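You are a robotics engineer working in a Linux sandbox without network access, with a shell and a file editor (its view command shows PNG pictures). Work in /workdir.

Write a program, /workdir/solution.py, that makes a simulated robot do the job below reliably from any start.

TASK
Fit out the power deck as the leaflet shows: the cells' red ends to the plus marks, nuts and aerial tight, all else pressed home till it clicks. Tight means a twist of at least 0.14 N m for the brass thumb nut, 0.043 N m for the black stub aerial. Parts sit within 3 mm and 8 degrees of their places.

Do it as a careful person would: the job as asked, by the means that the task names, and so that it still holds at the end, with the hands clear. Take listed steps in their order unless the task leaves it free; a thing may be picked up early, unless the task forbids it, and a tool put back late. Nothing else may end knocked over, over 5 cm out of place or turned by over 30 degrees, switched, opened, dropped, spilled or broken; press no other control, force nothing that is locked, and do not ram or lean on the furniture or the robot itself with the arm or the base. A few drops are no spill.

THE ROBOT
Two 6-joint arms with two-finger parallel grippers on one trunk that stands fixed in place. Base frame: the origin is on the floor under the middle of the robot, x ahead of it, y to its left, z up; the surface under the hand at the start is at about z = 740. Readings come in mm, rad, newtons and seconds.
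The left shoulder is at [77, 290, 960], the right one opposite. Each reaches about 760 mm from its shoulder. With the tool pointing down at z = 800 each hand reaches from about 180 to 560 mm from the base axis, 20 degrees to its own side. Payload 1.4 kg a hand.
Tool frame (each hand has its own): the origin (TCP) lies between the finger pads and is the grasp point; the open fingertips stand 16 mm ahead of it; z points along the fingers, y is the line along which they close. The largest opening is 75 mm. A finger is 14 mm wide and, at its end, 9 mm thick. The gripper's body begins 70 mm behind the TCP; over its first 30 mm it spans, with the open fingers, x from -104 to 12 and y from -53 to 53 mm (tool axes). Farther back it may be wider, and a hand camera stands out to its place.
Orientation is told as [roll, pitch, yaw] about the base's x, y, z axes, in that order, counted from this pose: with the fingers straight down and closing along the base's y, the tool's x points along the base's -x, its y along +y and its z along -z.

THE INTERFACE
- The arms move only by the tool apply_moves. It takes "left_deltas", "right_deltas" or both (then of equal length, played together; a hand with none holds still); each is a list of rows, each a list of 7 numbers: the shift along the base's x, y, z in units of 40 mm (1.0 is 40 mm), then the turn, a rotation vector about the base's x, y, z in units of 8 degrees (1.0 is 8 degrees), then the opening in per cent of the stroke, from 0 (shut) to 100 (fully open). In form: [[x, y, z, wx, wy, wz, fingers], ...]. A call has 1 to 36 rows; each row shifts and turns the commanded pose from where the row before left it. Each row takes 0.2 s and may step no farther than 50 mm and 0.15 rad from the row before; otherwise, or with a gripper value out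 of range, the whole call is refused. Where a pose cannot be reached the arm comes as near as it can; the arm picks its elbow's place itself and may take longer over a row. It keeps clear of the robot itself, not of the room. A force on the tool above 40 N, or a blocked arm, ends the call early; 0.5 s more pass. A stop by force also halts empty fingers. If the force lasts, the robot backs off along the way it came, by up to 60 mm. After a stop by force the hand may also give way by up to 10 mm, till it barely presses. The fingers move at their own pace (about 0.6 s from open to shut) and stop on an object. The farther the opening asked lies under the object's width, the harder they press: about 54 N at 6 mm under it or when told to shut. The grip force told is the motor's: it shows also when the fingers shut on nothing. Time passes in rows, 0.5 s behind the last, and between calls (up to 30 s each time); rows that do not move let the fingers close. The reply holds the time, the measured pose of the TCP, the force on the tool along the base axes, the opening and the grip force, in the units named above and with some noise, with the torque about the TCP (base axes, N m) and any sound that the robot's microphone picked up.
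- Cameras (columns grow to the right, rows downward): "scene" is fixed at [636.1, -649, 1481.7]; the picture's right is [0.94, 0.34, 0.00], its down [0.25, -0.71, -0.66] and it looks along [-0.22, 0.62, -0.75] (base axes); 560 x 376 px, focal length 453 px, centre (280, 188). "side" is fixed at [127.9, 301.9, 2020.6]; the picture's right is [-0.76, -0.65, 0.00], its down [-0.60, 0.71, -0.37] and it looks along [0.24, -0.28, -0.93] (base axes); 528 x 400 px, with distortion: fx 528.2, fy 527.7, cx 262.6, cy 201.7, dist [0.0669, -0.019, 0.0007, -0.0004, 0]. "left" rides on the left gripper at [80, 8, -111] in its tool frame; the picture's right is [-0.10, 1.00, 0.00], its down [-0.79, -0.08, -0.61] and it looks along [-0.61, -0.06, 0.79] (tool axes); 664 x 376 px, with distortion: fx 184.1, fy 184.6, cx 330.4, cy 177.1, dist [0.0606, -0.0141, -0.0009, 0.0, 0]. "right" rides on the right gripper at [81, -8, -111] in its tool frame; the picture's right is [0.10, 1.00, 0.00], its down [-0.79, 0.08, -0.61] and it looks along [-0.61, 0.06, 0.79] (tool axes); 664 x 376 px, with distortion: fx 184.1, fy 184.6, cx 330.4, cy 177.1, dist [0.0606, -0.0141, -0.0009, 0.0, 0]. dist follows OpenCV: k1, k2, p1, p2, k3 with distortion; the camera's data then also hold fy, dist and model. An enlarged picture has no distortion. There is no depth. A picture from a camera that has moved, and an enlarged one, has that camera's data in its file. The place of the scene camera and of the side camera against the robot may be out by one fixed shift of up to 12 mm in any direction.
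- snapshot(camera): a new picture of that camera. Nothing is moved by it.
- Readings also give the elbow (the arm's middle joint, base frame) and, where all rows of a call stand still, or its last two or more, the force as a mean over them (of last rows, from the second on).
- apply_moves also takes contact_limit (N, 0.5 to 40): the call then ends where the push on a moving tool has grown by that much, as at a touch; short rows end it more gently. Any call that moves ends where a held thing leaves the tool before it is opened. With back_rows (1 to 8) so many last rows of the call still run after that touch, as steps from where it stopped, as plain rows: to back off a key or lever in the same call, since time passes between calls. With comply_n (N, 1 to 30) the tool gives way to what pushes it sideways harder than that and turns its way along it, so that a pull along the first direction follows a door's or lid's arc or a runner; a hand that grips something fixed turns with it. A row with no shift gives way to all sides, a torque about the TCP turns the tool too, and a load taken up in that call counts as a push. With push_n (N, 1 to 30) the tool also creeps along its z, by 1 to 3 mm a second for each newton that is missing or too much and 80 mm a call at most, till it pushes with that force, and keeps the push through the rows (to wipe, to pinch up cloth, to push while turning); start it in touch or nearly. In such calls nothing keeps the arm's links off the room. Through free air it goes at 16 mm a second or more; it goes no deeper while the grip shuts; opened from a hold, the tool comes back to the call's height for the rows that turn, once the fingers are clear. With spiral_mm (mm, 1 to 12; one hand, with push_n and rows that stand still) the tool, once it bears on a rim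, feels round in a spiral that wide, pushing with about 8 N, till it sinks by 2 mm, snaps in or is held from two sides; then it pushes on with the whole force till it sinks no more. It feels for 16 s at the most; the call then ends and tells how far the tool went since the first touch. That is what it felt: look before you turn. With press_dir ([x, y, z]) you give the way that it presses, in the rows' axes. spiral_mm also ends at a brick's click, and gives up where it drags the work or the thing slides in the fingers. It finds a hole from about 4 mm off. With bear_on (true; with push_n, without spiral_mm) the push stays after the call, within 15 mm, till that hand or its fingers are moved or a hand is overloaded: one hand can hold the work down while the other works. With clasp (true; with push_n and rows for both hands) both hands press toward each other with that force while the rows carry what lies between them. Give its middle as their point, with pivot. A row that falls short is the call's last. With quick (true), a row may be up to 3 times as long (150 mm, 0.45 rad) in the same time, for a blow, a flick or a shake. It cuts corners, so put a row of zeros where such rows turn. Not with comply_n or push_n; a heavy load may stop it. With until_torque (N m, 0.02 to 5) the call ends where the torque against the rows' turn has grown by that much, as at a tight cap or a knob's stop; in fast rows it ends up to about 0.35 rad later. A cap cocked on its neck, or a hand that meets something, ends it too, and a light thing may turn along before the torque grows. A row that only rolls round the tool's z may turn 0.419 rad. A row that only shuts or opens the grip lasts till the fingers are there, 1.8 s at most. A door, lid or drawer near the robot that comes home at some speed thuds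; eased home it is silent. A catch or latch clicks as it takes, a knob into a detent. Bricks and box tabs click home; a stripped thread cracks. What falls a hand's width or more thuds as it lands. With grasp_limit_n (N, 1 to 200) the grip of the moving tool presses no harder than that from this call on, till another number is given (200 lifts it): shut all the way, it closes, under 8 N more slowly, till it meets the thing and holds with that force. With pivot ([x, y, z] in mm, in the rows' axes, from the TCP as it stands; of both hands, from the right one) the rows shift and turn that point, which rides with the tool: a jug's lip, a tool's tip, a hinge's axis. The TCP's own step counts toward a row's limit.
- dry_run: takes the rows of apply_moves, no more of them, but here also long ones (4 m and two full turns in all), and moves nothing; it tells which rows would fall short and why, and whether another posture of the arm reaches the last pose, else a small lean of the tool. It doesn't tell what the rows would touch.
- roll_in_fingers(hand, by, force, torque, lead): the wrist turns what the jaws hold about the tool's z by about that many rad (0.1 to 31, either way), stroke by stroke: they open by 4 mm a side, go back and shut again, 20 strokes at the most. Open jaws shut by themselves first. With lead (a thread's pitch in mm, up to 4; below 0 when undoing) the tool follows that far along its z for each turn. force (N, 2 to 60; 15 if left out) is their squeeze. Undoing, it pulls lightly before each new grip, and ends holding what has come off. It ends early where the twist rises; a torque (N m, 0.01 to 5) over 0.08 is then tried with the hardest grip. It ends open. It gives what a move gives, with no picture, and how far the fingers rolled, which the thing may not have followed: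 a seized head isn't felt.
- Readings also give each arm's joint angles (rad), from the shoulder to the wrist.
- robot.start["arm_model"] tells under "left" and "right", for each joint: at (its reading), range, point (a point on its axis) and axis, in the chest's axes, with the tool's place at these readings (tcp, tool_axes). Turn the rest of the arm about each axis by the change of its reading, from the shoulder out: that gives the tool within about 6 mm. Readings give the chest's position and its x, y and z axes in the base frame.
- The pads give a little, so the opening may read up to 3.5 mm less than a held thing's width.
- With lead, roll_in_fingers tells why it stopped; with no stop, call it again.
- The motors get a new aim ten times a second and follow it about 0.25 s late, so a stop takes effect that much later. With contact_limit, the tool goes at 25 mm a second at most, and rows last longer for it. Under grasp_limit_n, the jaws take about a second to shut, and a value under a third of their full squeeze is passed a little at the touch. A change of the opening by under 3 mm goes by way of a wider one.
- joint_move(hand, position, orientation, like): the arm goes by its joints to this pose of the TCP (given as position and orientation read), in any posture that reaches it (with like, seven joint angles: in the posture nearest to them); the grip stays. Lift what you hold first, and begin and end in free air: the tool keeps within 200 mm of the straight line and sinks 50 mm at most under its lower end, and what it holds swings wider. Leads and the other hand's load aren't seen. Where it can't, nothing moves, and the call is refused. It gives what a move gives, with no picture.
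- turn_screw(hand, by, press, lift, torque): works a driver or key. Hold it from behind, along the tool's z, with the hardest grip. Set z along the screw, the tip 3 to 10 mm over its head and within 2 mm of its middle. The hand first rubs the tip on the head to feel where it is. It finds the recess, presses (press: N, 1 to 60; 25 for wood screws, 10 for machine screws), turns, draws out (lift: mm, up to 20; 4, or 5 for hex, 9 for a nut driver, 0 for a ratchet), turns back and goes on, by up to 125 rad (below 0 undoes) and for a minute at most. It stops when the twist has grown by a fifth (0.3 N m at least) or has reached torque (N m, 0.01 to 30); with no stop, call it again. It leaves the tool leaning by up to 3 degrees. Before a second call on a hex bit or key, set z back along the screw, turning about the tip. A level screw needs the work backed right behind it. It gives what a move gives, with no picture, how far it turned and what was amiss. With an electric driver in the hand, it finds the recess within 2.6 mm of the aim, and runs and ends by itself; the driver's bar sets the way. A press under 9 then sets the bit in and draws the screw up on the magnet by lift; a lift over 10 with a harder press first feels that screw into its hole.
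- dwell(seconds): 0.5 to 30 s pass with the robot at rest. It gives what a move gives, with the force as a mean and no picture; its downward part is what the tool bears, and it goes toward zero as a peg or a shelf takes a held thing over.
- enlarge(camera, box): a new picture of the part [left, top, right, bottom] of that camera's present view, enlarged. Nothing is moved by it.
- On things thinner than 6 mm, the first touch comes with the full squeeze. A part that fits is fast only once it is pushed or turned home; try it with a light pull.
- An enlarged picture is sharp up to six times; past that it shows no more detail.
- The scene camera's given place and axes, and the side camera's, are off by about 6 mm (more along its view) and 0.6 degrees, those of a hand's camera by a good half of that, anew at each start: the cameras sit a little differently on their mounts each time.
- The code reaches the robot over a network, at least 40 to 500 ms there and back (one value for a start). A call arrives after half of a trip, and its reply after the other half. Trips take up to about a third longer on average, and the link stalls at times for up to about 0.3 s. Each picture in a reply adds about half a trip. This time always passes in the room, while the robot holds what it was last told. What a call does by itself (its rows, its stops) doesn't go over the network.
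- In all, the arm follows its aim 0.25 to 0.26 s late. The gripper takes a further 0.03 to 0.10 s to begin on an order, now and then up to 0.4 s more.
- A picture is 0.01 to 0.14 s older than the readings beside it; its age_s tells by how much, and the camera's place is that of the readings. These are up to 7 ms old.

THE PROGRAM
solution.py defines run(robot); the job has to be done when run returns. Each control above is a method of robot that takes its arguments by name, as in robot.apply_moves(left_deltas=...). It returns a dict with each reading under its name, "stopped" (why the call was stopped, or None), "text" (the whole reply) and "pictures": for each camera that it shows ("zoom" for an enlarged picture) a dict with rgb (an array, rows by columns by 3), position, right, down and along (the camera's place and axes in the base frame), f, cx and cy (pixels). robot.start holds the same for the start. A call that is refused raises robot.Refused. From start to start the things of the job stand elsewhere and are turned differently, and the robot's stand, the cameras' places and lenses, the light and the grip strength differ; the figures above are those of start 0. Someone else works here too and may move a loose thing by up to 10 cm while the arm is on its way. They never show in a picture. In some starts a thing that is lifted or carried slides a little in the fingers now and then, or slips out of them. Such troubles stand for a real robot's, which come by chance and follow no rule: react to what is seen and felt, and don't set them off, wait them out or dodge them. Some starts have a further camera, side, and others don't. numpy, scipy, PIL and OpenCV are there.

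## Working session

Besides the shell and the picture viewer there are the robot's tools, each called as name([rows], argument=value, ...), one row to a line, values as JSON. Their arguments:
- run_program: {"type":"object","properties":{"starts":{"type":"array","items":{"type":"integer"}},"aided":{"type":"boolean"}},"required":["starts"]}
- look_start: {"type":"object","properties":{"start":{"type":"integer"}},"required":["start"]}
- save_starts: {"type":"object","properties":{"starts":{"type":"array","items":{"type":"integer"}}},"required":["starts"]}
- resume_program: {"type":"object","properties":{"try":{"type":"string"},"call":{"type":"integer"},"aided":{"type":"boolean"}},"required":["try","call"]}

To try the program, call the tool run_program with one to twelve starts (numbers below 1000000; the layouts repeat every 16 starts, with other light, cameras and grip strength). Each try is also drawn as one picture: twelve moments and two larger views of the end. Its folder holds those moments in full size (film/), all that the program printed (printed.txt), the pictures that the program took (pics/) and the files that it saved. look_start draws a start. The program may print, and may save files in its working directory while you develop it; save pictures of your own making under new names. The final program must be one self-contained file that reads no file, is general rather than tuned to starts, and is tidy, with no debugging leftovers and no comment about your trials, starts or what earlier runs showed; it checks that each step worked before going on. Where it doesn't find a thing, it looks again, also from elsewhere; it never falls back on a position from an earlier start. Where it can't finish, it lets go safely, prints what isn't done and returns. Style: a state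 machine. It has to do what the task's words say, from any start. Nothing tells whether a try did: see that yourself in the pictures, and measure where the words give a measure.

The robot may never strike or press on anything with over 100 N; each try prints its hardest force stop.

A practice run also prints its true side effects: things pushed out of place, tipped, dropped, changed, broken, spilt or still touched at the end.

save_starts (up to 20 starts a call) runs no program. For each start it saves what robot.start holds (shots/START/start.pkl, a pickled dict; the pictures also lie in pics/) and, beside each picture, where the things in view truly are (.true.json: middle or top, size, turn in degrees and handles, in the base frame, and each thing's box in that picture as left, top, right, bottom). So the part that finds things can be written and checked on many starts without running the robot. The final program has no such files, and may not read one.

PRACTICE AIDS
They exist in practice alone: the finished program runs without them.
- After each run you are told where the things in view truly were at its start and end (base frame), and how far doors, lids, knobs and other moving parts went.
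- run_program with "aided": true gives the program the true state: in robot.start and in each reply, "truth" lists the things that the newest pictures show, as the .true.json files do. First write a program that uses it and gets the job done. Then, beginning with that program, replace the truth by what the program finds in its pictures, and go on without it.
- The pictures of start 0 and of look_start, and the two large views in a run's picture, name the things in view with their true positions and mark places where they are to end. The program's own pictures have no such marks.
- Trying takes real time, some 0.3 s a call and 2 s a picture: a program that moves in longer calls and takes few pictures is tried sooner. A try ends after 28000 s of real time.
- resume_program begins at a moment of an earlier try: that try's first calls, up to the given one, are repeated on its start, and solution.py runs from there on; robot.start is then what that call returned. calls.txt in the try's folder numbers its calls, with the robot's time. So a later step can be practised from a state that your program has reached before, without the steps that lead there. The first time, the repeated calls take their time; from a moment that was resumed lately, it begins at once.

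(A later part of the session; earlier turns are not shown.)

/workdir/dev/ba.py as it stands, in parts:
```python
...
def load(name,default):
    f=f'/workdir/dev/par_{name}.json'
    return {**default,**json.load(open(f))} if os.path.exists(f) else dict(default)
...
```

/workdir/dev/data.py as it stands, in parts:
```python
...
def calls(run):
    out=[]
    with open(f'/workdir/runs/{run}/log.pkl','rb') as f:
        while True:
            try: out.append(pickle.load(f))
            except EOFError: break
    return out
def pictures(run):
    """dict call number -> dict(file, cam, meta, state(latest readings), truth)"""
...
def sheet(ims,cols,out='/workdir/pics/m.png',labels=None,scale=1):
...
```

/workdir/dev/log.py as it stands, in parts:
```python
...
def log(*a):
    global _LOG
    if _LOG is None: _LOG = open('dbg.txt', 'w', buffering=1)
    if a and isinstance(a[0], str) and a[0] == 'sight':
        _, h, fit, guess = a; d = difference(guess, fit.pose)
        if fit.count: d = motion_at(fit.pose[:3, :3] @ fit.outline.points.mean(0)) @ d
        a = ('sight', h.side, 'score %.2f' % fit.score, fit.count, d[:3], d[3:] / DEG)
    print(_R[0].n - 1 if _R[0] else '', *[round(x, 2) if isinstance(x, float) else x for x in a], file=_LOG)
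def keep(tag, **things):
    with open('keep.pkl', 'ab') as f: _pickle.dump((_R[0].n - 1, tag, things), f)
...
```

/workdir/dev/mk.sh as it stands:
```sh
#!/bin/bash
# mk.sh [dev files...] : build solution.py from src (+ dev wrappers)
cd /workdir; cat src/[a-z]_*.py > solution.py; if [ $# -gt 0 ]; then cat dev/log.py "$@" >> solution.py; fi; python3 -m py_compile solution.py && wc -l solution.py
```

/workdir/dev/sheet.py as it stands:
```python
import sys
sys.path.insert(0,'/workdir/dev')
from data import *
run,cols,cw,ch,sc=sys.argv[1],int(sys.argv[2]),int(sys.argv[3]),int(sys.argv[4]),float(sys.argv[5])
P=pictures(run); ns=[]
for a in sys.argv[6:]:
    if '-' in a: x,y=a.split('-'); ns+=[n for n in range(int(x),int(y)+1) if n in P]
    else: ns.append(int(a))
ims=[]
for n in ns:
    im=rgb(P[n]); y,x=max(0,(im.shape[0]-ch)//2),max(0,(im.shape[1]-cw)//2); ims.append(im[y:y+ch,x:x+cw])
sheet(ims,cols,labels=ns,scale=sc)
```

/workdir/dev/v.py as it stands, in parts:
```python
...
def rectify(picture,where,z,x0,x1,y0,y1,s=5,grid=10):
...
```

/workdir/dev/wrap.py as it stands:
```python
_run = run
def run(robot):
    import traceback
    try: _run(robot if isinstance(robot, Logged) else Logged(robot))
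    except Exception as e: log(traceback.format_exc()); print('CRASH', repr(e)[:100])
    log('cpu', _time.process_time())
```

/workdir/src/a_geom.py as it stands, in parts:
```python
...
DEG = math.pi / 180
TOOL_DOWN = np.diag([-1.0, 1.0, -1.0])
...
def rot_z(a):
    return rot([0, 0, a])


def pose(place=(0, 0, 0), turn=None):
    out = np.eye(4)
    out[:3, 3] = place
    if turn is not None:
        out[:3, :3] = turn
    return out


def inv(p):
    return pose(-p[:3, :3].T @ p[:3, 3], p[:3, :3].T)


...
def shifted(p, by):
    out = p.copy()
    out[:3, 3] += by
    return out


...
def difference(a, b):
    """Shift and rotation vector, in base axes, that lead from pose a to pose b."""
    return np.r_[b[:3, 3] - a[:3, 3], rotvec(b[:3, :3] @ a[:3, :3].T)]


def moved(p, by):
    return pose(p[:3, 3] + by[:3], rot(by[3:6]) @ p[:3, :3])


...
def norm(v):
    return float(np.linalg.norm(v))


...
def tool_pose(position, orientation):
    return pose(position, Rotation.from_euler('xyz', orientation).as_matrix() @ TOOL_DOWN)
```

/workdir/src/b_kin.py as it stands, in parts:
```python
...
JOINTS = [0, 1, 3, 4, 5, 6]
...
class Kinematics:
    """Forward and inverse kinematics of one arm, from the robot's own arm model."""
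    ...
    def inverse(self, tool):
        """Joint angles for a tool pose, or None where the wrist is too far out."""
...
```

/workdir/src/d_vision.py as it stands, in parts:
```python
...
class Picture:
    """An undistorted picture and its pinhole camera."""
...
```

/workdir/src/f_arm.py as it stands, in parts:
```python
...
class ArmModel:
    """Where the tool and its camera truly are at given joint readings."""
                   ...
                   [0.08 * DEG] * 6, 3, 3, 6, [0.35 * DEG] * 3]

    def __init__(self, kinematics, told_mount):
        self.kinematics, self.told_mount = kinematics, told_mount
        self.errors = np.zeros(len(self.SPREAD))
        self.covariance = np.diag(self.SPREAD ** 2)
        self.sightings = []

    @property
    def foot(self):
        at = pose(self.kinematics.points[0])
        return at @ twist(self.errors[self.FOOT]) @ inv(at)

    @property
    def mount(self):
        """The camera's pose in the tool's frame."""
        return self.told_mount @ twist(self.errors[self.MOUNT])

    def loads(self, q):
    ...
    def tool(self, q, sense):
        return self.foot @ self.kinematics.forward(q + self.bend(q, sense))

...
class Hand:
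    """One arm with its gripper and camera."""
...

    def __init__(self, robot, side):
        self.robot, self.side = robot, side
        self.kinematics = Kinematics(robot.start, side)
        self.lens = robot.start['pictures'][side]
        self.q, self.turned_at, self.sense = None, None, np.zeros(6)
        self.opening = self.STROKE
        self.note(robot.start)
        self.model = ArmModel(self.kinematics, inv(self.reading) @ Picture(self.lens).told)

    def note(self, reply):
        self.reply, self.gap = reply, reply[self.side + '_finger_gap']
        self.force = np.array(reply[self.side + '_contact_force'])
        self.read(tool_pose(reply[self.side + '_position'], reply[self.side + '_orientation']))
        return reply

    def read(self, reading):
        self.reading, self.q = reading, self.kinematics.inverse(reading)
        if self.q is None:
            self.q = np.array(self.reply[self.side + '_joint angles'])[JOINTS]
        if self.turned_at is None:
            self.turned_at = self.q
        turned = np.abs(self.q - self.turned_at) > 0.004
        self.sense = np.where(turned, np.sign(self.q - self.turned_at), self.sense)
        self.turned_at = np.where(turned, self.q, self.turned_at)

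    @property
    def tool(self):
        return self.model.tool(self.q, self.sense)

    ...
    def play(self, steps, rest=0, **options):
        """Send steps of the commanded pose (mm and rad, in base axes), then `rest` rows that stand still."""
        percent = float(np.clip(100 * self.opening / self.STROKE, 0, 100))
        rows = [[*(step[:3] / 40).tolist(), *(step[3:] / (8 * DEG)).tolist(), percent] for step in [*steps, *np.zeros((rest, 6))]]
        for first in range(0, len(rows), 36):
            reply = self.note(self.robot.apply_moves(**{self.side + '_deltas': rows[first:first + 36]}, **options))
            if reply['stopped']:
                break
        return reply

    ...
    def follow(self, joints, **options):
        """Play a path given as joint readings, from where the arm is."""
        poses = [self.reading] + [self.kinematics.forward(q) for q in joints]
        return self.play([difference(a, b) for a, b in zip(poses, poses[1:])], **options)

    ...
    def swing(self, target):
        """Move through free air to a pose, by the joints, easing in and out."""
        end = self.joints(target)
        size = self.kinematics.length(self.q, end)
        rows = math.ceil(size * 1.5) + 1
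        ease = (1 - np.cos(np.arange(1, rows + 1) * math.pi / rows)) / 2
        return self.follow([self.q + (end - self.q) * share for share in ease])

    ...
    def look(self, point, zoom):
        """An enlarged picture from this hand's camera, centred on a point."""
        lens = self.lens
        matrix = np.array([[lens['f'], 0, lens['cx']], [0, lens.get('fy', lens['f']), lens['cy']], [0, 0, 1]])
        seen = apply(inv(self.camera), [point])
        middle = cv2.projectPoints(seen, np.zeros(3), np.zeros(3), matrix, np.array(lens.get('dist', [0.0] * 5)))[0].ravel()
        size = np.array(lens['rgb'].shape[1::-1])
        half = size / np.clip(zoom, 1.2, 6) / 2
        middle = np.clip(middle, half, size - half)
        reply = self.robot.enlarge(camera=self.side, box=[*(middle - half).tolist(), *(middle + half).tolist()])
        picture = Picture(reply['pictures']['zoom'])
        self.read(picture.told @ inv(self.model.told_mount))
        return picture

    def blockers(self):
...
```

```bash
cd /workdir; cut -c1-150 runs/012_start17/dbg.txt | head -130; grep -c survey runs/012_*/dbg.txt; grep -h cpu runs/012_*/dbg.txt
```

```text
1 rough [(0.19, array([356.64,  48.6 ])), (0.14, array([ 371.59, -301.43])), (0.14, array([ 478.53, -288.5 ]))]
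2 deck [(0.81, 1594), (0.56, 1604)]
2 [364.41  49.15 748.  ] -88.69
7 sight left score 0.62 373 [ 1.14 -4.65  0.89] [ 0.49 -0.12 -0.1 ]
9 sight left score 0.69 388 [ 0.01 -0.13 -3.72] [ 0.42 -0.31  0.19]
9 view 0 0 231.74
10 sight left score 0.85 1545 [-3.78  4.73 -0.29] [-0.38 -0.59 -0.13]
11 view -45 -80 215.0
12 sight left score 0.90 1527 [-3.28 -1.97  1.64] [-0.08 -0.51 -0.35]
13 view 45 -40 231.74
14 sight left score 0.91 1021 [-1.03 -1.4   0.7 ] [-0.08 -0.2  -0.09]
15 view -45 40 231.74
16 sight left score 0.88 1621 [-1.45  1.96 -0.05] [ 0.03 -0.23 -0.3 ]
17 view 45 80 215.0
18 sight left score 0.90 1572 [ 0.04 -0.94 -0.45] [0.29 0.16 0.14]
19 view 45 0 231.74
20 sight left score 0.88 1398 [0.52 1.19 0.52] [-0.16 -0.17  0.02]
20 errors [-34.82  -0.05   1.35   0.21  -0.18   0.56  -0.25   0.12  -0.21  -3.28   2.05  -0.54   0.19  -0.32  -0.24  -0.1   -0.18  -0.03  -0.01   0.02
22 survey [-339.21  -83.53   -8.  ] 300.0 55 455
24 survey [-189.25  -86.97   -8.  ] 300.0 36 419
26 survey [-159.26  -87.66   -8.  ] 300.0 7 412
28 survey [-129.26  -88.34   -8.  ] 300.0 9 403
30 survey [-335.77   66.43   -8.  ] 348.0 47 356
32 survey [ 73.34 -36.1   -8.  ] 348.0 77 279
34 survey [45.07 39.56 -8.  ] 348.0 28 251
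36 survey [30.76 69.9  -8.  ] 433.33 27 224
38 survey [-8.44 94.7  -8.  ] 433.33 16 208
40 survey [ 16.45 100.24  -8.  ] 433.33 8 200
42 survey [31.45 99.89 -8.  ] 433.33 5 195
44 survey [-253.13  121.42   -8.  ] 348.0 22 173
46 survey [ 25.51 118.17  -8.  ] 433.33 6 167
48 survey [-264.01  301.71   -8.  ] 600.0 33 134
50 survey [158.96 280.91  -8.  ] 800.26 58 76
57 settle 0 
 [[ 0.39  0.72  2.03 -0.29  0.01  0.25]
 [-0.65  0.51 -1.29 -0.12  0.15 -0.15]
 [ 0.31 -0.24 -0.54  0.48 -0.12 -0.17]
 [-2.17 -1.54 -1.44 -0.06  0.33 -0.45]
 [-0.84 -0.87  0.25  0.04 -0.   -0.15]
 [-0.04  0.81 -0.34  0.04 -0.01  0.08]
 [ 0.49 -0.54  0.5   0.02 -0.1   0.07]] [-0.7  0.5 -0.1]
58 sight left score 0.82 592 [ 0.05 -2.42 -0.51] [ 0.15  0.3  -0.19]
66 settle 1 
 [[ 0.8   1.36  1.86 -0.12 -0.23 -0.09]
 [ 0.25  1.02 -0.32  0.3  -0.04  0.26]
 [-0.52 -0.1  -0.64 -0.2  -0.13  0.14]
 [ 0.75 -0.61  0.29 -0.01 -0.17 -0.2 ]
 [-1.03  0.02 -0.86  0.22  0.17  0.03]
 [ 0.2  -0.67  1.38  0.06  0.14  0.14]
 [-0.16  0.12 -0.4   0.15  0.26  0.15]] [ 0.8 -0.4  1.7]
67 sight left score 0.91 747 [ 0.32 -1.13  0.27] [ 0.17  0.01 -0.08]
75 settle 2 
 [[-2.24 -1.51  0.23  0.05  0.03 -0.66]
 [-0.03  0.02  1.68  0.03  0.02 -0.26]
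 [-0.21 -0.4   0.4  -0.06 -0.07  0.03]
 [-0.22  0.63 -0.33  0.01  0.02  0.14]
 [ 0.68  0.05 -0.31 -0.04 -0.04  0.14]
 [-0.01 -0.39 -0.31 -0.06 -0.07  0.14]
 [-1.02  0.8  -1.05  0.13  0.08  0.03]] [ 1.9 -1.2  0.1]
76 sight left score 0.87 720 [-1.09  0.05 -0.04] [-0.05 -0.    0.15]
84 settle 3 
 [[ 0.8  -0.72 -0.23  0.08  0.29 -0.22]
 [-0.19 -0.43  2.31 -0.03 -0.23 -0.27]
 [ 0.35  0.19  0.12 -0.08 -0.34 -0.04]
 [ 0.03  0.06 -0.46  0.28  0.23  0.18]
 [ 0.32  0.51 -0.43 -0.03  0.07  0.13]
 [-1.08  0.88 -0.06  0.01  0.17  0.13]
 [-0.05 -0.44  0.5  -0.03 -0.06  0.07]] [-1.2  1.1  1.6]
85 sight left score 0.71 1140 [-0.53 -0.69  0.21] [ 0.28 -0.08 -0.03]
91 sight right score 0.63 331 [ 0.66  0.57 -0.45] [ 0.61  0.06 -0.06]
93 sight right score 0.74 379 [-0.02 -0.23 -3.95] [ 0.58  0.33 -0.31]
93 view 0 0 281.98
94 sight right score 0.82 1477 [-11.69  13.53  10.11] [-2.86  2.95 -2.95]
95 view -45 -80 231.74
96 sight right score 0.87 1578 [-9.3   0.47 -0.08] [-0.14 -0.79  0.08]
97 view 45 -40 231.74
98 sight right score 0.85 1544 [-0.48 -1.06  0.01] [ 0.13  0.08 -0.2 ]
99 view -45 40 281.98
100 sight right score 0.80 1510 [-0.49  0.91  1.26] [-0.23  0.25  0.1 ]
101 view 45 80 215.0
102 sight right score 0.87 1548 [ 1.11  0.23 -0.51] [0.04 0.2  0.08]
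103 view 45 0 231.74
104 sight right score 0.85 1548 [-0.43  0.1   0.55] [-0.06 -0.06 -0.09]
104 errors [ 0.76 -2.31 -0.34 -0.32 -0.48  1.13  0.5   0.01 -0.08  1.44  0.66  5.77  0.27  0.81  0.82 -0.36 -0.14 -0.03 -0.05 -0.07 -0.04 -0.05 -0.68 
106 survey [372.92 -57.97  -8.  ] 300.0 36 40
108 survey [ 356.21 -132.61   -8.  ] 300.0 5 35
110 survey [361.71 107.33  -8.  ] 348.0 35 0
117 settle 0 
 [[ 1.68 -0.29  0.38  0.07 -0.22  0.08]
 [ 0.64  0.46  0.52  0.05 -0.2   0.08]
 [-0.37  0.47 -1.07 -0.19  0.13  0.07]
 [ 0.74 -0.29 -0.47 -0.22  0.02 -0.04]
 [-0.85 -0.47 -0.69  0.14  0.34 -0.05]
 [-0.46 -0.26 -0.31  0.19  0.1   0.01]
 [-0.37 -0.17 -0.22  0.17 -0.02  0.02]] [ 0.3 -0.7  0.2]
118 sight right score 0.87 692 [-1.15  0.31 -0.28] [ 0.16 -0.15 -0.02]
126 settle 1 
 [[-0.02 -0.44  0.73 -0.06  0.13 -0.69]
 [ 0.8   0.69  2.2   0.28 -0.34  0.01]
 [-0.03  0.06  0.06  0.07  0.01  0.46]
 [-0.31 -0.71 -0.75  0.13 -0.11  0.06]
 [-0.11 -0.01  0.05  0.13 -0.11  0.06]
 [ 0.8   0.98 -0.11 -0.03  0.32  0.05]
 [ 0.04 -0.24 -0.01 -0.48  0.09 -0.41]] [ 2.3  1.3 -0.6]
127 sight right score 0.92 858 [-0.2   1.63  0.22] [-0.23  0.15 -0.07]
135 settle 2 
 [[ 1.71  1.25  3.13  0.66 -0.24 -0.15]
 [-0.97  0.02  1.03  0.09  0.2   0.08]
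 [-0.35 -0.35 -1.27 -0.37 -0.12  0.08]
 [-0.12 -0.19 -0.38  0.01  0.19 -0.04]
 [ 0.08 -0.29 -0.68  0.01  0.19 -0.04]
 [-0.2  -0.1  -0.3   0.03 -0.09 -0.04]
 [-0.02  0.5   0.07  0.23 -0.21 -0.04]] [-0.3 -0.4 -0.5]
136 sight right score 0.82 779 [-0.15 -0.13  0.2 ] [0.04 0.05 0.08]
139 cpu 22.56
runs/012_start17/dbg.txt:18
runs/012_start18/dbg.txt:20
runs/012_start22/dbg.txt:20
runs/012_start28/dbg.txt:32
139 cpu 22.56
143 cpu 21.27
125 cpu 20.29
136 cpu 19.51
```

```bash
cd /workdir; cat > dev/t.py <<'E'
exec(open('/workdir/dev/v.py').read())
cs=calls('012_start17'); st=cs[0][3]; side='left'
K=Kinematics(st,side)
def rd(r): return tool_pose(r[side+'_position'],r[side+'_orientation'])
p0=dict(st['pictures'][side]); p0['rgb']=np.zeros((4,4,3)); mount=inv(rd(st))@Picture(p0).told
cmd=rd(st); 
for n,name,kw,r,dt in cs[1:86]:
    if name=='apply_moves':
        rows=np.array(kw.get(side+'_deltas',[[0]*7]))
        for row in rows: cmd=moved(cmd,np.r_[row[:3]*40,row[3:6]*8*DEG])
        T=rd(r)
    else:
        p=dict(r['pictures']['zoom']); p['rgb']=np.zeros((4,4,3)); T=Picture(p).told@inv(mount); rows=np.zeros((1,7))
    if n>=49 or n<14: print(n,name[:5],len(rows),r.get('t'),rows[:,:3].sum(0)*40,'err',difference(cmd,T)[:3],'dq',(K.inverse(T)-K.inverse(cmd))/DEG)
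E
python3 dev/t.py
```

```text
1 enlar 1 None [0. 0. 0.] err [-0.1  -0.02  0.  ] dq [ 0.01 -0.02  0.02 -0.01  0.   -0.  ]
2 enlar 1 None [0. 0. 0.] err [-0.1  -0.01 -0.  ] dq [ 0.01 -0.02  0.02 -0.    0.    0.  ]
3 apply 15 8.2 [-70.63 308.34  39.41] err [ 0.13 -0.14  0.29] dq [ 0.18 -0.16  0.05 -0.09  0.22  0.19]
4 apply 1 10.2 [0 0 0] err [-0.17 -0.04  0.29] dq [ 0.13 -0.1   0.02  0.    0.23  0.15]
5 apply 23 15.5 [ 150.16 -394.86 -142.42] err [-0.33  0.72  1.02] dq [-0.02 -0.08 -0.06  0.28  0.02 -0.13]
6 apply 1 16.3 [0. 0. 0.] err [-0.33  0.72  1.02] dq [-0.02 -0.08 -0.06  0.28  0.02 -0.13]
7 enlar 1 None [0. 0. 0.] err [-0.46  0.03  0.82] dq [ 0.05  0.06 -0.27  0.37  0.03 -0.02]
8 apply 1 17.8 [0. 0. 0.] err [-0.03  0.22  0.72] dq [ 0.01  0.02 -0.19  0.24  0.02 -0.16]
9 enlar 1 None [0. 0. 0.] err [-0.12 -0.43  0.57] dq [ 0.07  0.18 -0.45  0.38  0.03 -0.02]
10 enlar 1 None [0. 0. 0.] err [-0.12 -0.43  0.57] dq [ 0.07  0.18 -0.45  0.38  0.03 -0.02]
11 apply 17 23.6 [-54.25  -0.67  -1.14] err [-0.78  0.89 -0.14] dq [ 0.04 -0.19  0.38 -0.15  0.11  0.16]
12 enlar 1 None [0. 0. 0.] err [-1.26 -0.82 -0.28] dq [ 0.27 -0.08  0.21 -0.23  0.16  0.44]
13 apply 8 26.9 [ 10.3  -65.9    5.42] err [0.11 0.59 0.54] dq [-0.09 -0.42  0.59 -0.4  -0.1  -0.13]
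49 apply 12 76.9 [ -69.58 -250.9    94.37] err [ 0.14  0.09 -0.65] dq [-0.02  0.06  0.03 -0.   -0.   -0.  ]
50 enlar 1 None [0. 0. 0.] err [-0.03 -0.33 -0.33] dq [ 0.07  0.19 -0.26  0.19  0.13  0.15]
51 apply 17 81.1 [ -33.3   -10.69 -241.85] err [0.14 0.38 1.6 ] dq [-0.1  -0.26  0.07  0.03 -0.09  0.25]
52 apply 5 82.7 [ -0.47  -0.71 -31.92] err [-0.49  0.78  0.32] dq [-0.14 -0.36  0.55 -0.31 -0.28  0.05]
53 apply 1 83.5 [ 0.63 -0.41  1.28] err [ 0.08  0.29 -0.16] dq [ 0.02  0.05 -0.02  0.02  0.16  0.05]
54 apply 1 84.4 [-0.38  0.32  0.53] err [-0.44  0.98 -1.08] dq [-0.08  0.1   0.1   0.05 -0.08 -0.15]
55 apply 1 85.2 [2.15 1.55 1.36] err [-1.29  0.02 -0.84] dq [ 0.09  0.08  0.08  0.11 -0.07 -0.13]
56 apply 1 86.0 [ 0.81  0.91 -0.25] err [-1.3   0.72 -1.19] dq [ 0.03  0.03  0.27 -0.01 -0.04 -0.1 ]
57 apply 1 86.8 [ 0.01 -0.69  0.35] err [-0.71  0.01 -0.63] dq [ 0.08  0.14 -0.07  0.14  0.04  0.03]
58 enlar 1 None [0. 0. 0.] err [-1.32 -1.41 -0.77] dq [ 0.27  0.16 -0.09  0.02  0.07  0.23]
59 apply 2 88.7 [ 0.29 -0.1  30.  ] err [-1.   -0.5  -1.73] dq [ 0.13  0.32 -0.15  0.13 -0.01 -0.03]
60 apply 10 91.3 [-38.96 -65.6    2.33] err [-0.14  0.71  0.24] dq [-0.07 -0.43  0.77 -0.39 -0.14 -0.32]
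61 apply 3 92.7 [ -0.96  -1.22 -19.75] err [0.22 1.52 0.08] dq [-0.11 -0.23  0.45 -0.11  0.1  -0.09]
62 apply 1 93.7 [-0.32 -0.89 -3.7 ] err [-0.36  1.41 -0.82] dq [-0.07 -0.66  1.45 -0.89  0.05  0.08]
63 apply 1 94.5 [ 0.51  0.17 -2.3 ] err [ 0.44  0.75 -0.51] dq [-0.03 -0.52  1.08 -0.8   0.17 -0.14]
64 apply 1 95.3 [-0.78  0.71 -2.24] err [-0.48  0.53 -1.18] dq [ 0.07 -0.24  0.74 -0.5   0.2   0.05]
65 apply 1 96.2 [ 0.98  0.06 -1.2 ] err [-0.36 -0.13  0.13] dq [ 0.07  0.26 -0.5   0.41  0.13  0.2 ]
66 apply 1 97.0 [-0.25  0.79 -2.43] err [-0.41 -0.22 -0.04] dq [ 0.04  0.75 -1.35  1.04  0.05  0.32]
67 enlar 1 None [0. 0. 0.] err [-0.69 -1.03 -0.15] dq [ 0.14  0.81 -1.46  1.03  0.08  0.42]
68 apply 2 98.9 [ 0.24 -0.1  30.  ] err [-0.34  0.18 -1.64] dq [-0.03 -0.12  0.61 -0.49 -0.07  0.24]
69 apply 7 100.9 [ 5.26 16.79  2.06] err [-0.9   0.59 -1.5 ] dq [ 0.01 -0.27  0.87 -0.54 -0.05 -0.05]
70 apply 4 102.4 [  2.01   1.56 -30.21] err [-0.91  0.54  0.1 ] dq [ 0.04 -0.19  0.36 -0.06 -0.04 -0.28]
71 apply 1 103.4 [-0.01  0.07 -1.67] err [-1.1   0.06  0.48] dq [ 0.1  -0.27  0.43 -0.13 -0.03 -0.2 ]
72 apply 1 104.2 [ 0.19  0.47 -0.37] err [-1.29  0.59  0.15] dq [ 0.05 -0.4   0.75 -0.3  -0.04 -0.1 ]
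73 apply 1 105.2 [ 0.19 -0.53  0.33] err [-0.48  0.41 -0.07] dq [-0.01 -0.28  0.55 -0.31 -0.04 -0.02]
74 apply 1 106.0 [-0.7   0.07  0.33] err [-0.59  0.04 -0.5 ] dq [ 0.02 -0.28  0.65 -0.46 -0.04  0.15]
75 apply 1 106.8 [-0.01  0.47  0.33] err [-1.58  0.77 -1.53] dq [ 0.05 -0.43  1.19 -0.72 -0.    0.2 ]
76 enlar 1 None [0. 0. 0.] err [-1.5   0.21 -1.54] dq [ 0.07 -0.27  0.89 -0.57 -0.03  0.3 ]
77 apply 2 108.7 [ 0.29 -0.13 30.  ] err [-1.77  1.1  -1.73] dq [ 0.01 -0.88  2.07 -1.27 -0.05  0.28]
78 apply 6 110.5 [ 19.52 115.56   0.97] err [-1.08  0.44 -2.  ] dq [-0.02  0.15  0.27 -0.16 -0.11 -0.03]
79 apply 3 111.7 [ -0.98   0.86 -17.8 ] err [-1.1   0.27  0.1 ] dq [ 0.1  -0.18  0.32 -0.07  0.08 -0.18]
80 apply 1 112.5 [ 0.12  0.49 -6.22] err [-0.72  0.38  0.12] dq [ 0.1  -0.46  0.74 -0.55  0.17 -0.22]
81 apply 1 113.3 [-0.4  -0.1  -3.01] err [-0.42  0.19 -0.17] dq [ 0.13 -0.07  0.16 -0.08  0.3   0.05]
82 apply 1 114.2 [-0.12  0.04 -1.6 ] err [-0.41  0.45 -0.67] dq [ 0.02  0.04  0.12 -0.05  0.13  0.01]
83 apply 1 115.0 [-0.38 -0.39 -1.58] err [-1.42  1.24 -0.69] dq [-0.04 -0.09  0.39 -0.05  0.06  0.07]
84 apply 1 115.8 [ 1.01 -0.79 -0.98] err [-1.43  0.73 -0.21] dq [ 0.01 -0.15  0.37 -0.03  0.05  0.2 ]
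85 enlar 1 None [0. 0. 0.] err [-1.44  0.69 -0.34] dq [ 0.01 -0.04  0.23  0.09  0.05  0.24]
```

```bash
cd /workdir; cat > dev/e8.py <<'E'
def run(robot):
    h=Hand(robot,'left'); side='left'; cmd=[h.reading]
    def show(tag,r):
        h.note(r); d=difference(cmd[0],h.reading); log(tag,r['t'],d[:3],d[3:]/DEG,h.force)
    def go(by,rows,rest=0):
        cmd[0]=shifted(cmd[0],by); show('move %s'%by,h.play([np.r_[np.array(by)/rows,0,0,0]]*rows,rest=rest))
    go([40,-20,-100],6)
    for i in range(12): show('dwell',robot.dwell(seconds=0.5))
    go([0,0,-30],3)
    for i in range(8): show('zero',h.play([],rest=1))
    go([0,0,-10],2,5)
    for i in range(4): show('dwell',robot.dwell(seconds=2))
    for k in range(4):
        go([0.6,0,0],1,4)
        for i in range(2): show('dwell',robot.dwell(seconds=1))
    for k in range(4):
        go([0,-0.6,0],1,4)
        for i in range(2): show('dwell',robot.dwell(seconds=1))
E
dev/mk.sh dev/e8.py dev/wrap.py
```

```text
994 solution.py
```

run_program(starts=[17])

```text
start 17: the program ran to its end; ended at 74 s after 51 calls; force stops 0; side effects: none; picture: runs/013_start17/film.png
truly, at the start (base frame, mm): green main board middle [544.0, 176.0, 755.0], turned -102.0 degrees; brass thumb nut middle [454.0, 242.0, 749.0], turned 72.0 degrees; brass thumb nut middle [465.0, 160.0, 749.0], turned -177.0 degrees; teal round cell middle [500.0, -106.0, 749.0], turned -164.0 degrees; teal round cell middle [569.0, 36.0, 757.0], turned -97.0 degrees; orange cell clamp middle [468.0, -219.0, 745.0], turned -65.0 degrees; finned motor driver middle [353.0, -177.0, 750.0], turned 135.0 degrees; finned motor driver middle [306.0, -110.0, 750.0], turned 84.0 degrees; green charger module middle [519.0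, -278.0, 748.0], turned -168.0 degrees; red fuse middle [276.0, -68.0, 743.0], turned 78.0 degrees; blue fuse middle [555.0, -229.0, 743.0], turned 15.0 degrees; black relay middle [286.0, 23.0, 752.0], turned 64.0 degrees; grey radio receiver middle [284.0, 133.0, 750.0], turned 62.0 degrees; black stub aerial middle [596.0, -137.0, 771.0], turned 145.0 degrees; yellow arming link middle [586.0, -91.0, 756.0], turned 125.0 degrees; pickup rear right wheel middle [352.0, -494.0, 766.0], turned to 0.0 degrees (shut 0.0, open 360.0)
truly, at the end (base frame, mm): green main board middle [544.0, 176.0, 755.0], turned -102.0 degrees; brass thumb nut middle [454.0, 242.0, 749.0], turned 72.0 degrees; brass thumb nut middle [465.0, 160.0, 749.0], turned -177.0 degrees; teal round cell middle [500.0, -106.0, 749.0], turned -164.0 degrees; teal round cell middle [569.0, 36.0, 757.0], turned -97.0 degrees; orange cell clamp middle [468.0, -219.0, 745.0], turned -65.0 degrees; finned motor driver middle [353.0, -177.0, 750.0], turned 135.0 degrees; finned motor driver middle [306.0, -110.0, 750.0], turned 84.0 degrees; green charger module middle [519.0, -278.0, 748.0], turned -168.0 degrees; red fuse middle [276.0, -68.0, 743.0], turned 78.0 degrees; blue fuse middle [555.0, -229.0, 743.0], turned 15.0 degrees; black relay middle [286.0, 23.0, 752.0], turned 64.0 degrees; grey radio receiver middle [284.0, 133.0, 750.0], turned 62.0 degrees; black stub aerial middle [596.0, -137.0, 771.0], turned 145.0 degrees; yellow arming link middle [586.0, -91.0, 756.0], turned 125.0 degrees; cream power deck middle [380.0, 40.0, 761.0], turned -90.0 degrees
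truly, parts that move: pickup rear right wheel turns from 0 (shut) to 360 (open) degrees: 0 at the start, 0 to 0 on the way, 0 at the end
```

```bash
cd /workdir; cat runs/013_start17/dbg.txt
```

```text
1 move [40, -20, -100] 1.8 [ 0.   0.4 -0.2] [ 0.11 -0.    0.11] [-1.8  0.1  0.3]
2 dwell 2.9 [ 0.   0.4 -0.1] [-0.    0.    0.11] [-1.9  0.   0.5]
3 dwell 4.0 [ 0.   0.4 -0.1] [-0.    0.    0.11] [-1.4  0.5  0.7]
4 dwell 5.1 [ 0.1  0.3 -0.1] [-0.    0.    0.11] [-0.9  0.5  0.3]
5 dwell 6.2 [ 0.1  0.3 -0.1] [-0.    0.    0.11] [-0.6 -0.1  0.4]
6 dwell 7.3 [ 0.1  0.3 -0.1] [-0.    0.    0.11] [ 0.3 -0.1 -0.2]
7 dwell 8.4 [ 0.2  0.3 -0.1] [-0.    0.    0.11] [-0.1 -0.3 -0.1]
8 dwell 9.5 [ 0.2  0.3 -0.1] [-0.    0.    0.11] [-0.4  0.  -0.5]
9 dwell 10.6 [ 0.2  0.3 -0.1] [-0.    0.    0.11] [-0.7  0.6 -0.1]
10 dwell 11.8 [ 0.2  0.3 -0.1] [-0.    0.    0.11] [-0.4  0.8  0. ]
11 dwell 12.8 [ 0.2  0.3 -0.1] [-0.    0.    0.11] [-0.5  0.2  0.2]
12 dwell 13.9 [ 0.3  0.3 -0.1] [-0.    0.    0.11] [-1.1 -0.5  0.9]
13 dwell 15.1 [ 0.3  0.3 -0.1] [-0.    0.    0.11] [0.  0.8 0.4]
14 move [0, 0, -30] 16.3 [0.4 0.5 1.2] [-0.   -0.11  0.  ] [-0.2 -0.1  1.3]
15 zero 17.1 [0.3 0.5 1.1] [-0.   -0.11  0.  ] [-0.2 -0.3  0.2]
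16 zero 17.9 [0.3 0.5 1.1] [-0.   -0.11  0.  ] [-0.8  0.3  0.8]
17 zero 18.7 [0.3 0.5 1.1] [-0.   -0.11  0.  ] [-0.5 -0.9  0.5]
18 zero 19.5 [0.2 0.5 1. ] [-0.   -0.11  0.  ] [-0.2  0.3  0.6]
19 zero 20.3 [0.2 0.6 1. ] [-0.   -0.11  0.  ] [ 0.  -0.5  0.4]
20 zero 21.1 [0.  0.  0.7] [0. 0. 0.] [-1.5  0.7  0.3]
21 zero 21.9 [0.  0.2 0.8] [-0.   -0.11  0.  ] [-0.7  0.4 -0.4]
22 zero 22.8 [0.  0.2 0.8] [-0.   -0.11  0.  ] [-0.3  0.1  0.6]
23 move [0, 0, -10] 24.8 [-0.2  0.3  0.8] [-0.   -0.11  0.  ] [0.1 1.  0.6]
24 dwell 27.4 [-0.2  0.3  0.7] [-0.   -0.11  0.  ] [0.1 0.3 0. ]
25 dwell 30.0 [-0.3  0.4  0.6] [0. 0. 0.] [-0.7 -0.3  0. ]
26 dwell 32.6 [-0.3  0.4  0.6] [0. 0. 0.] [-0.2  0.8  0.9]
27 dwell 35.2 [-0.4  0.4  0.5] [0. 0. 0.] [-0.9  0.   0.7]
28 move [0.6, 0, 0] 36.8 [-0.8  0.3  0.2] [0. 0. 0.] [-0.4  0.4 -0.6]
29 dwell 38.4 [-0.7  0.2  0.2] [0. 0. 0.] [-0.3  1.2 -0.2]
30 dwell 40.0 [-0.7  0.2  0.2] [0. 0. 0.] [-0.7  0.4  0.2]
31 move [0.6, 0, 0] 41.6 [-0.5  0.6  0.2] [-0.   -0.11  0.  ] [-0.7  0.7 -0.3]
32 dwell 43.2 [-0.5  0.6  0.2] [-0.   -0.11  0.  ] [-0.5  1.3  0.4]
33 dwell 44.8 [-0.4  0.6  0.2] [-0.   -0.11  0.  ] [-1.1  0.3 -0.7]
34 move [0.6, 0, 0] 46.5 [-0.6  0.7 -0.2] [-0.   -0.11  0.11] [-1.2 -0.7 -0.1]
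35 dwell 48.0 [-0.5  0.7 -0.2] [-0.   -0.11  0.11] [-1.8  0.5 -0.1]
36 dwell 49.6 [-0.5  0.7 -0.2] [-0.   -0.11  0.11] [-1.6  0.4  1.1]
37 move [0.6, 0, 0] 51.3 [-0.1  0.4  0.4] [-0.   -0.11  0.11] [-1.   0.4  0.5]
38 dwell 52.9 [-0.1  0.4  0.4] [-0.   -0.11  0.11] [-1.6  0.2  1. ]
39 dwell 54.5 [-0.1  0.4  0.4] [-0.   -0.11  0.11] [-0.9  1.   0.7]
40 move [0, -0.6, 0] 56.1 [ 0.3 -0.1 -0.3] [-0.   -0.11  0.  ] [-0.7  1.1 -0.2]
41 dwell 57.7 [ 0.3 -0.2 -0.3] [-0.   -0.11  0.  ] [-0.4  0.7  0.2]
42 dwell 59.3 [ 0.4 -0.2 -0.3] [-0.11 -0.11  0.  ] [-1.2  0.2 -0.2]
43 move [0, -0.6, 0] 60.9 [ 0.4  0.4 -0.3] [-0.12 -0.23 -0.  ] [-1.4  0.1 -0.5]
44 dwell 62.5 [ 0.4  0.4 -0.3] [-0.12 -0.23 -0.  ] [-0.4  0.2  1.1]
45 dwell 64.1 [ 0.4  0.4 -0.3] [-0.12 -0.23 -0.  ] [-1.   0.3 -0.5]
46 move [0, -0.6, 0] 65.7 [0.5 0.2 0.5] [-0.12 -0.23 -0.11] [-1.1  0.9  0.4]
47 dwell 67.3 [0.5 0.2 0.5] [-0.12 -0.23 -0.11] [ 0.6  1.  -0.3]
48 dwell 69.0 [0.6 0.2 0.5] [-0.12 -0.23 -0.11] [-1.   0.5  0.3]
49 move [0, -0.6, 0] 70.6 [0.6 0.8 0.5] [-0.12 -0.23 -0.11] [-0.9  1.   1.4]
50 dwell 72.4 [0.6 0.8 0.5] [-0.12 -0.23 -0.11] [-0.8  0.5  0.1]
51 dwell 74.0 [0.6 0.7 0.5] [-0.12 -0.23 -0.11] [-0.4 -0.7  0.4]
51 cpu 0.96
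```

```bash
cd /workdir; cat > dev/e8.py <<'E'
def run(robot):
    h=Hand(robot,'left'); side='left'
    def pic():
        p=Picture(robot.enlarge(camera='left',box=[300,150,410,212])['pictures']['zoom']); return p.told@inv(h.model.told_mount)
    rng=np.random.default_rng(0)
    for k in range(6):
        T=pose([rng.uniform(330,430),rng.uniform(-50,200),rng.uniform(830,900)],rot_z(rng.uniform(-1.8,1.0))@TOOL_DOWN)
        h.swing(T); R=[('end',h.reading)]
        if k%2: R.append(('pic',pic()))
        for i in range(2): h.note(robot.dwell(seconds=0.5)); R.append(('dw',h.reading))
        R.append(('pic',pic())); h.note(robot.dwell(seconds=0.5)); R.append(('dw',h.reading))
        log('pose',k,h.reply['left_orientation'],h.reply['left_joint angles'])
        for t,r in R: d=difference(T,r); log('  ',t,d[:3],d[3:]/DEG)
E
dev/mk.sh dev/e8.py dev/wrap.py
```

```text
989 solution.py
```

run_program(starts=[17])

```text
start 17: the program ran to its end; ended at 27 s after 16 calls; force stops 0; side effects: none; picture: runs/014_start17/film.png
truly, at the start (base frame, mm): green main board middle [544.0, 176.0, 755.0], turned -102.0 degrees; brass thumb nut middle [454.0, 242.0, 749.0], turned 72.0 degrees; brass thumb nut middle [465.0, 160.0, 749.0], turned -177.0 degrees; teal round cell middle [500.0, -106.0, 749.0], turned -164.0 degrees; teal round cell middle [569.0, 36.0, 757.0], turned -97.0 degrees; orange cell clamp middle [468.0, -219.0, 745.0], turned -65.0 degrees; finned motor driver middle [353.0, -177.0, 750.0], turned 135.0 degrees; finned motor driver middle [306.0, -110.0, 750.0], turned 84.0 degrees; green charger module middle [519.0, -278.0, 748.0], turned -168.0 degrees; red fuse middle [276.0, -68.0, 743.0], turned 78.0 degrees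; blue fuse middle [555.0, -229.0, 743.0], turned 15.0 degrees; black relay middle [286.0, 23.0, 752.0], turned 64.0 degrees; grey radio receiver middle [284.0, 133.0, 750.0], turned 62.0 degrees; black stub aerial middle [596.0, -137.0, 771.0], turned 145.0 degrees; yellow arming link middle [586.0, -91.0, 756.0], turned 125.0 degrees; pickup rear right wheel middle [352.0, -494.0, 766.0], turned to 0.0 degrees (shut 0.0, open 360.0)
truly, at the end (base frame, mm): green main board middle [544.0, 176.0, 755.0], turned -102.0 degrees; brass thumb nut middle [454.0, 242.0, 749.0], turned 72.0 degrees; brass thumb nut middle [465.0, 160.0, 749.0], turned -177.0 degrees; teal round cell middle [500.0, -106.0, 749.0], turned -164.0 degrees; teal round cell middle [569.0, 36.0, 757.0], turned -97.0 degrees; orange cell clamp middle [468.0, -219.0, 745.0], turned -65.0 degrees; finned motor driver middle [353.0, -177.0, 750.0], turned 135.0 degrees; finned motor driver middle [306.0, -110.0, 750.0], turned 84.0 degrees; green charger module middle [519.0, -278.0, 748.0], turned -168.0 degrees; red fuse middle [276.0, -68.0, 743.0], turned 78.0 degrees; blue fuse middle [555.0, -229.0, 743.0], turned 15.0 degrees; black relay middle [286.0, 23.0, 752.0], turned 64.0 degrees; grey radio receiver middle [284.0, 133.0, 750.0], turned 62.0 degrees; black stub aerial middle [596.0, -137.0, 771.0], turned 145.0 degrees; yellow arming link middle [586.0, -91.0, 756.0], turned 125.0 degrees; cream power deck middle [380.0, 40.0, 761.0], turned -90.0 degrees
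truly, parts that move: pickup rear right wheel turns from 0 (shut) to 360 (open) degrees: 0 at the start, 0 to 0 on the way, 0 at the end
CRASH Blocked('a pose is out of reach')
```

```bash
cd /workdir; cat runs/014_start17/dbg.txt
```

```text
5 pose 0 [0.002, -0.002, -1.75] [0.784, 0.838, 0.0, 1.223, 1.079, 1.569, -0.967]
5    end [0.8  0.35 1.23] [-0.13 -0.09  0.21]
5    dw [0.7  0.45 1.13] [-0.13 -0.09  0.21]
5    dw [0.7  0.35 1.13] [-0.13 -0.09  0.21]
5    pic [ 0.14 -1.08  0.92] [-0.12 -0.12  0.24]
5    dw [0.7  0.35 1.13] [-0.13 -0.09  0.21]
11 pose 1 [0.0, 0.003, 0.235] [0.278, 0.59, 0.0, 1.494, 1.059, 1.569, 0.513]
11    end [-0.73 -0.69 -1.06] [-0.04  0.17 -0.43]
11    pic [-0.95 -0.46 -1.16] [-0.11  0.24 -0.36]
11    dw [-0.63 -0.69 -1.06] [-0.04  0.17 -0.43]
11    dw [-0.63 -0.69 -1.06] [-0.04  0.17 -0.43]
11    pic [-0.82 -0.47 -1.14] [-0.11  0.22 -0.36]
11    dw [-0.63 -0.69 -1.06] [-0.04  0.17 -0.43]
16 pose 2 [-0.005, -0.002, -1.78] [0.463, 0.367, 0.0, 1.766, 1.014, 1.567, -1.318]
16    end [ 0.24  1.23 -0.41] [-0.05  0.3   0.71]
16    dw [ 0.24  1.23 -0.41] [-0.05  0.3   0.71]
16    dw [ 0.24  1.23 -0.41] [-0.05  0.3   0.71]
16    pic [-0.19 -0.02 -0.41] [-0.03  0.23  0.71]
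16    dw [ 0.24  1.23 -0.31] [-0.05  0.3   0.71]
16 Traceback (most recent call last):
  File "solution.py", line 987, in run
    try: _run(robot if isinstance(robot, Logged) else Logged(robot))
         ~~~~^^^^^^^^^^^^^^^^^^^^^^^^^^^^^^^^^^^^^^^^^^^^^^^^^^^^^^^
  File "solution.py", line 978, in run
    h.swing(T); R=[('end',h.reading)]
    ~~~~~~~^^^
  File "solution.py", line 894, in swing
    end = self.joints(target)
  File "solution.py", line 877, in joints
    raise Blocked('a pose is out of reach')
<run_path>.Blocked: a pose is out of reach

16 cpu 1.02
```

```bash
cd /workdir
python3 - <<'E'
s=open('src/f_arm.py').read()
a=s.index('    def __init__(self, robot, side):'); b=s.index('    @property\n    def tool(self):\n        return self.model')
s=s[:a]+'''    def __init__(self, robot, side):
        self.robot, self.side = robot, side
        self.kinematics = Kinematics(robot.start, side)
        self.lens = robot.start['pictures'][side]
        self.turned_at = np.array(robot.start[side + '_joint angles'])[JOINTS]
        self.sense, self.opening, self.aim = np.zeros(6), self.STROKE, None
        self.note(robot.start)
        self.model = ArmModel(self.kinematics, inv(self.reading) @ Picture(self.lens).told)

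    def note(self, reply, aim=None):
        """Take in a reply. `aim` is the commanded pose, where the call has left it known."""
        self.reply, self.gap = reply, reply[self.side + '_finger_gap']
        self.force = np.array(reply[self.side + '_contact_force'])
        self.reading = tool_pose(reply[self.side + '_position'], reply[self.side + '_orientation'])
        self.q = self.kinematics.inverse(self.reading)
        if self.q is None:
            self.q = np.array(reply[self.side + '_joint angles'])[JOINTS]
        turned = np.abs(self.q - self.turned_at) > 0.004
        self.sense = np.where(turned, np.sign(self.q - self.turned_at), self.sense)
        self.turned_at = np.where(turned, self.q, self.turned_at)
        lag = np.full(6, np.inf) if aim is None else difference(aim, self.reading)
        self.aim = moved(aim, 0.25 * lag) if norm(lag[:3]) < 3 and norm(lag[3:]) < 1.5 * DEG else self.reading
        return reply

'''+s[b:]
s=s.replace('''        rows = [[*(step[:3] / 40).tolist(), *(step[3:] / (8 * DEG)).tolist(), percent] for step in [*steps, *np.zeros((rest, 6))]]
        for first in range(0, len(rows), 36):
            reply = self.note(self.robot.apply_moves(**{self.side + '_deltas': rows[first:first + 36]}, **options))
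''','''        steps = [*steps, *np.zeros((rest, 6))]
        for first in range(0, len(steps), 36):
            batch = steps[first:first + 36]
            rows = [[*(step[:3] / 40).tolist(), *(step[3:] / (8 * DEG)).tolist(), percent] for step in batch]
            reply = self.robot.apply_moves(**{self.side + '_deltas': rows}, **options)
            self.note(reply, None if reply['stopped'] or 'push_n' in options else functools.reduce(moved, batch, self.aim))
''')
s=s.replace("poses = [self.reading] + [self.kin","poses = [self.aim] + [self.kin")
s=s.replace('''        picture = Picture(reply['pictures']['zoom'])
        self.read(picture.told @ inv(self.model.told_mount))
        return picture
''','''        return Picture(reply['pictures']['zoom'])
''')
open('src/f_arm.py','w').write(s)
E
cat >> dev/data.py <<'E'
def kept(run,tag=None):
    out=[]
    with open(f'/workdir/runs/{run}/keep.pkl','rb') as f:
        while True:
            try: out.append(pickle.load(f))
            except EOFError: break
    return [(n,d) for n,t,d in out if tag in (None,t)]
E
python3 dev/sheet.py 012_start18 4 664 376 0.7 $(grep survey runs/012_start18/dbg.txt | awk '$NF>=0 && $(NF-1)>14 {print $1}' | head -12)
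```

```text
(no output)
```

View /workdir/pics/m.png

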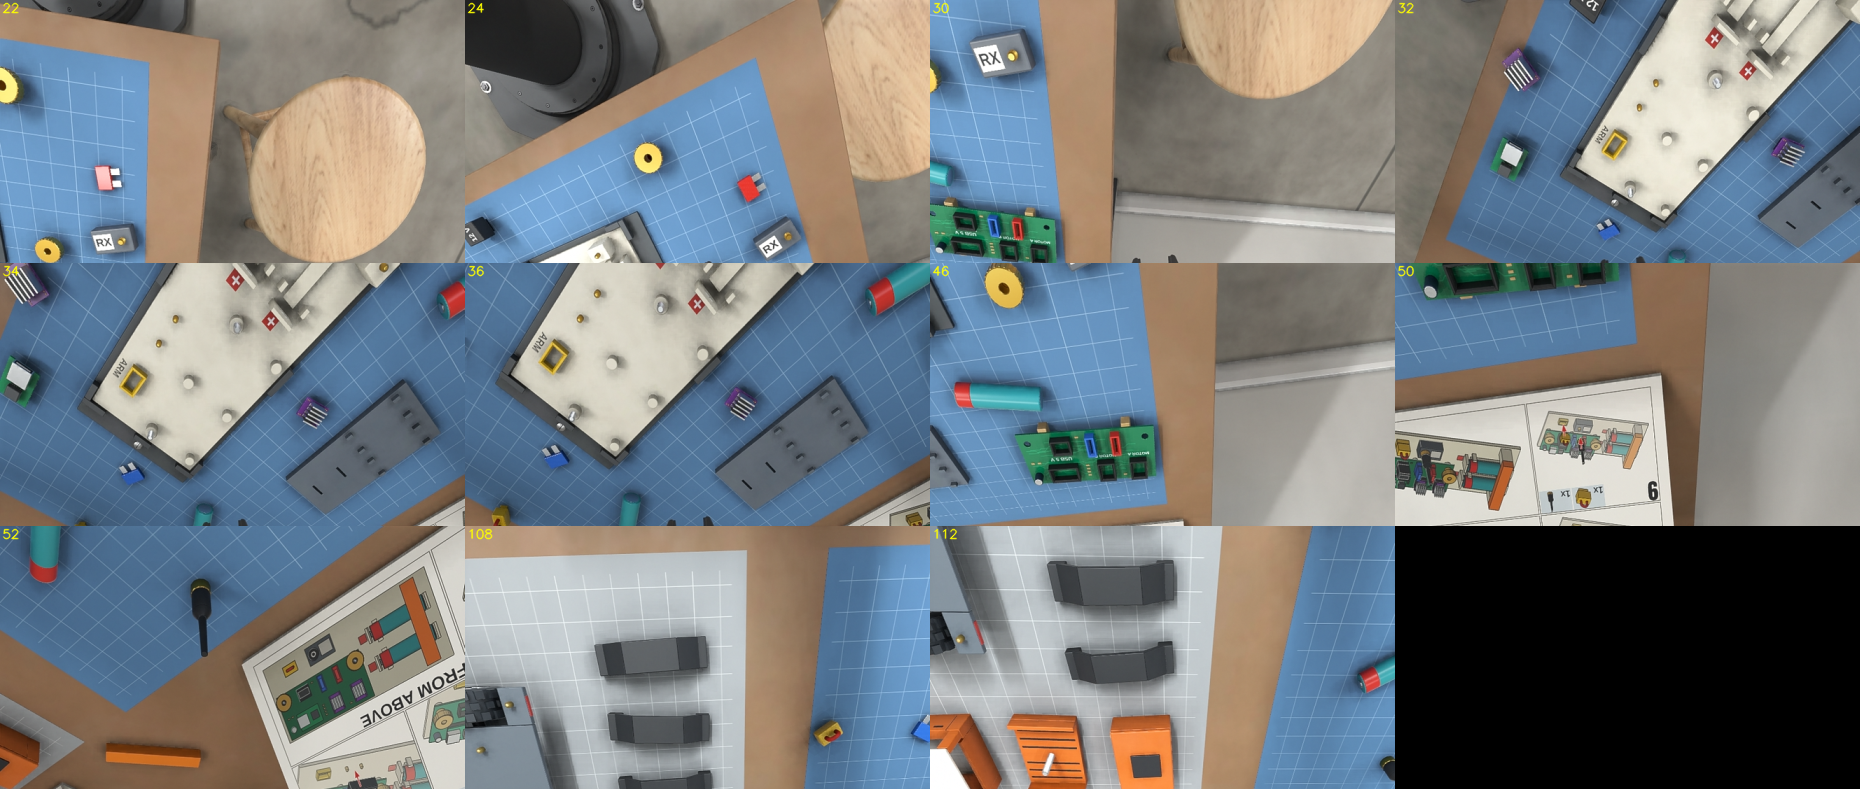

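```bash
cd /workdir; grep -h -o '"name": "[^"]*\(stand\|rest\|rack\|tray\|leaflet\)[^}]*' shots/*/pics/*.true.json | sort | cut -c1-170 | awk '!s[$2$3]++ || s[$2$3]<4'; cat > dev/t.py <<'E'
exec(open('/workdir/dev/v.py').read())
ims=[]
for run,ns in (('012_start18',(32,34,46)),):
    P=pictures(run); K=dict(kept(run))
    for n in ns:
        p=pic(P[n]); k=K[n]
        if n<40: ims.append(rectify(p,inv(k['camera'])@k['D'],0,-80,80,95,195,s=4))
        else: ims.append(rectify(p,inv(k['camera'])@k['D'],2,-275,-115,120,220,s=4))
sheet(ims,3)
E
python3 dev/t.py
```

```text
"name": "board rest", "centre": [486.0, 244.0, 745.0], "size": [80.0, 64.0, 10.0], "yaw": -93.0, "tilt": 0, "foot_top_z": [740.0, 750.0], "box": [111, 153, 146, 180]
"name": "board rest", "centre": [486.0, 244.0, 745.0], "size": [80.0, 64.0, 10.0], "yaw": -93.0, "tilt": 0, "foot_top_z": [740.0, 750.0], "box": [291, 145, 330, 174]
"name": "board rest", "centre": [486.0, 244.0, 745.0], "size": [80.0, 64.0, 10.0], "yaw": -93.0, "tilt": 0, "foot_top_z": [740.0, 750.0], "box": [322, 170, 362, 190]
```

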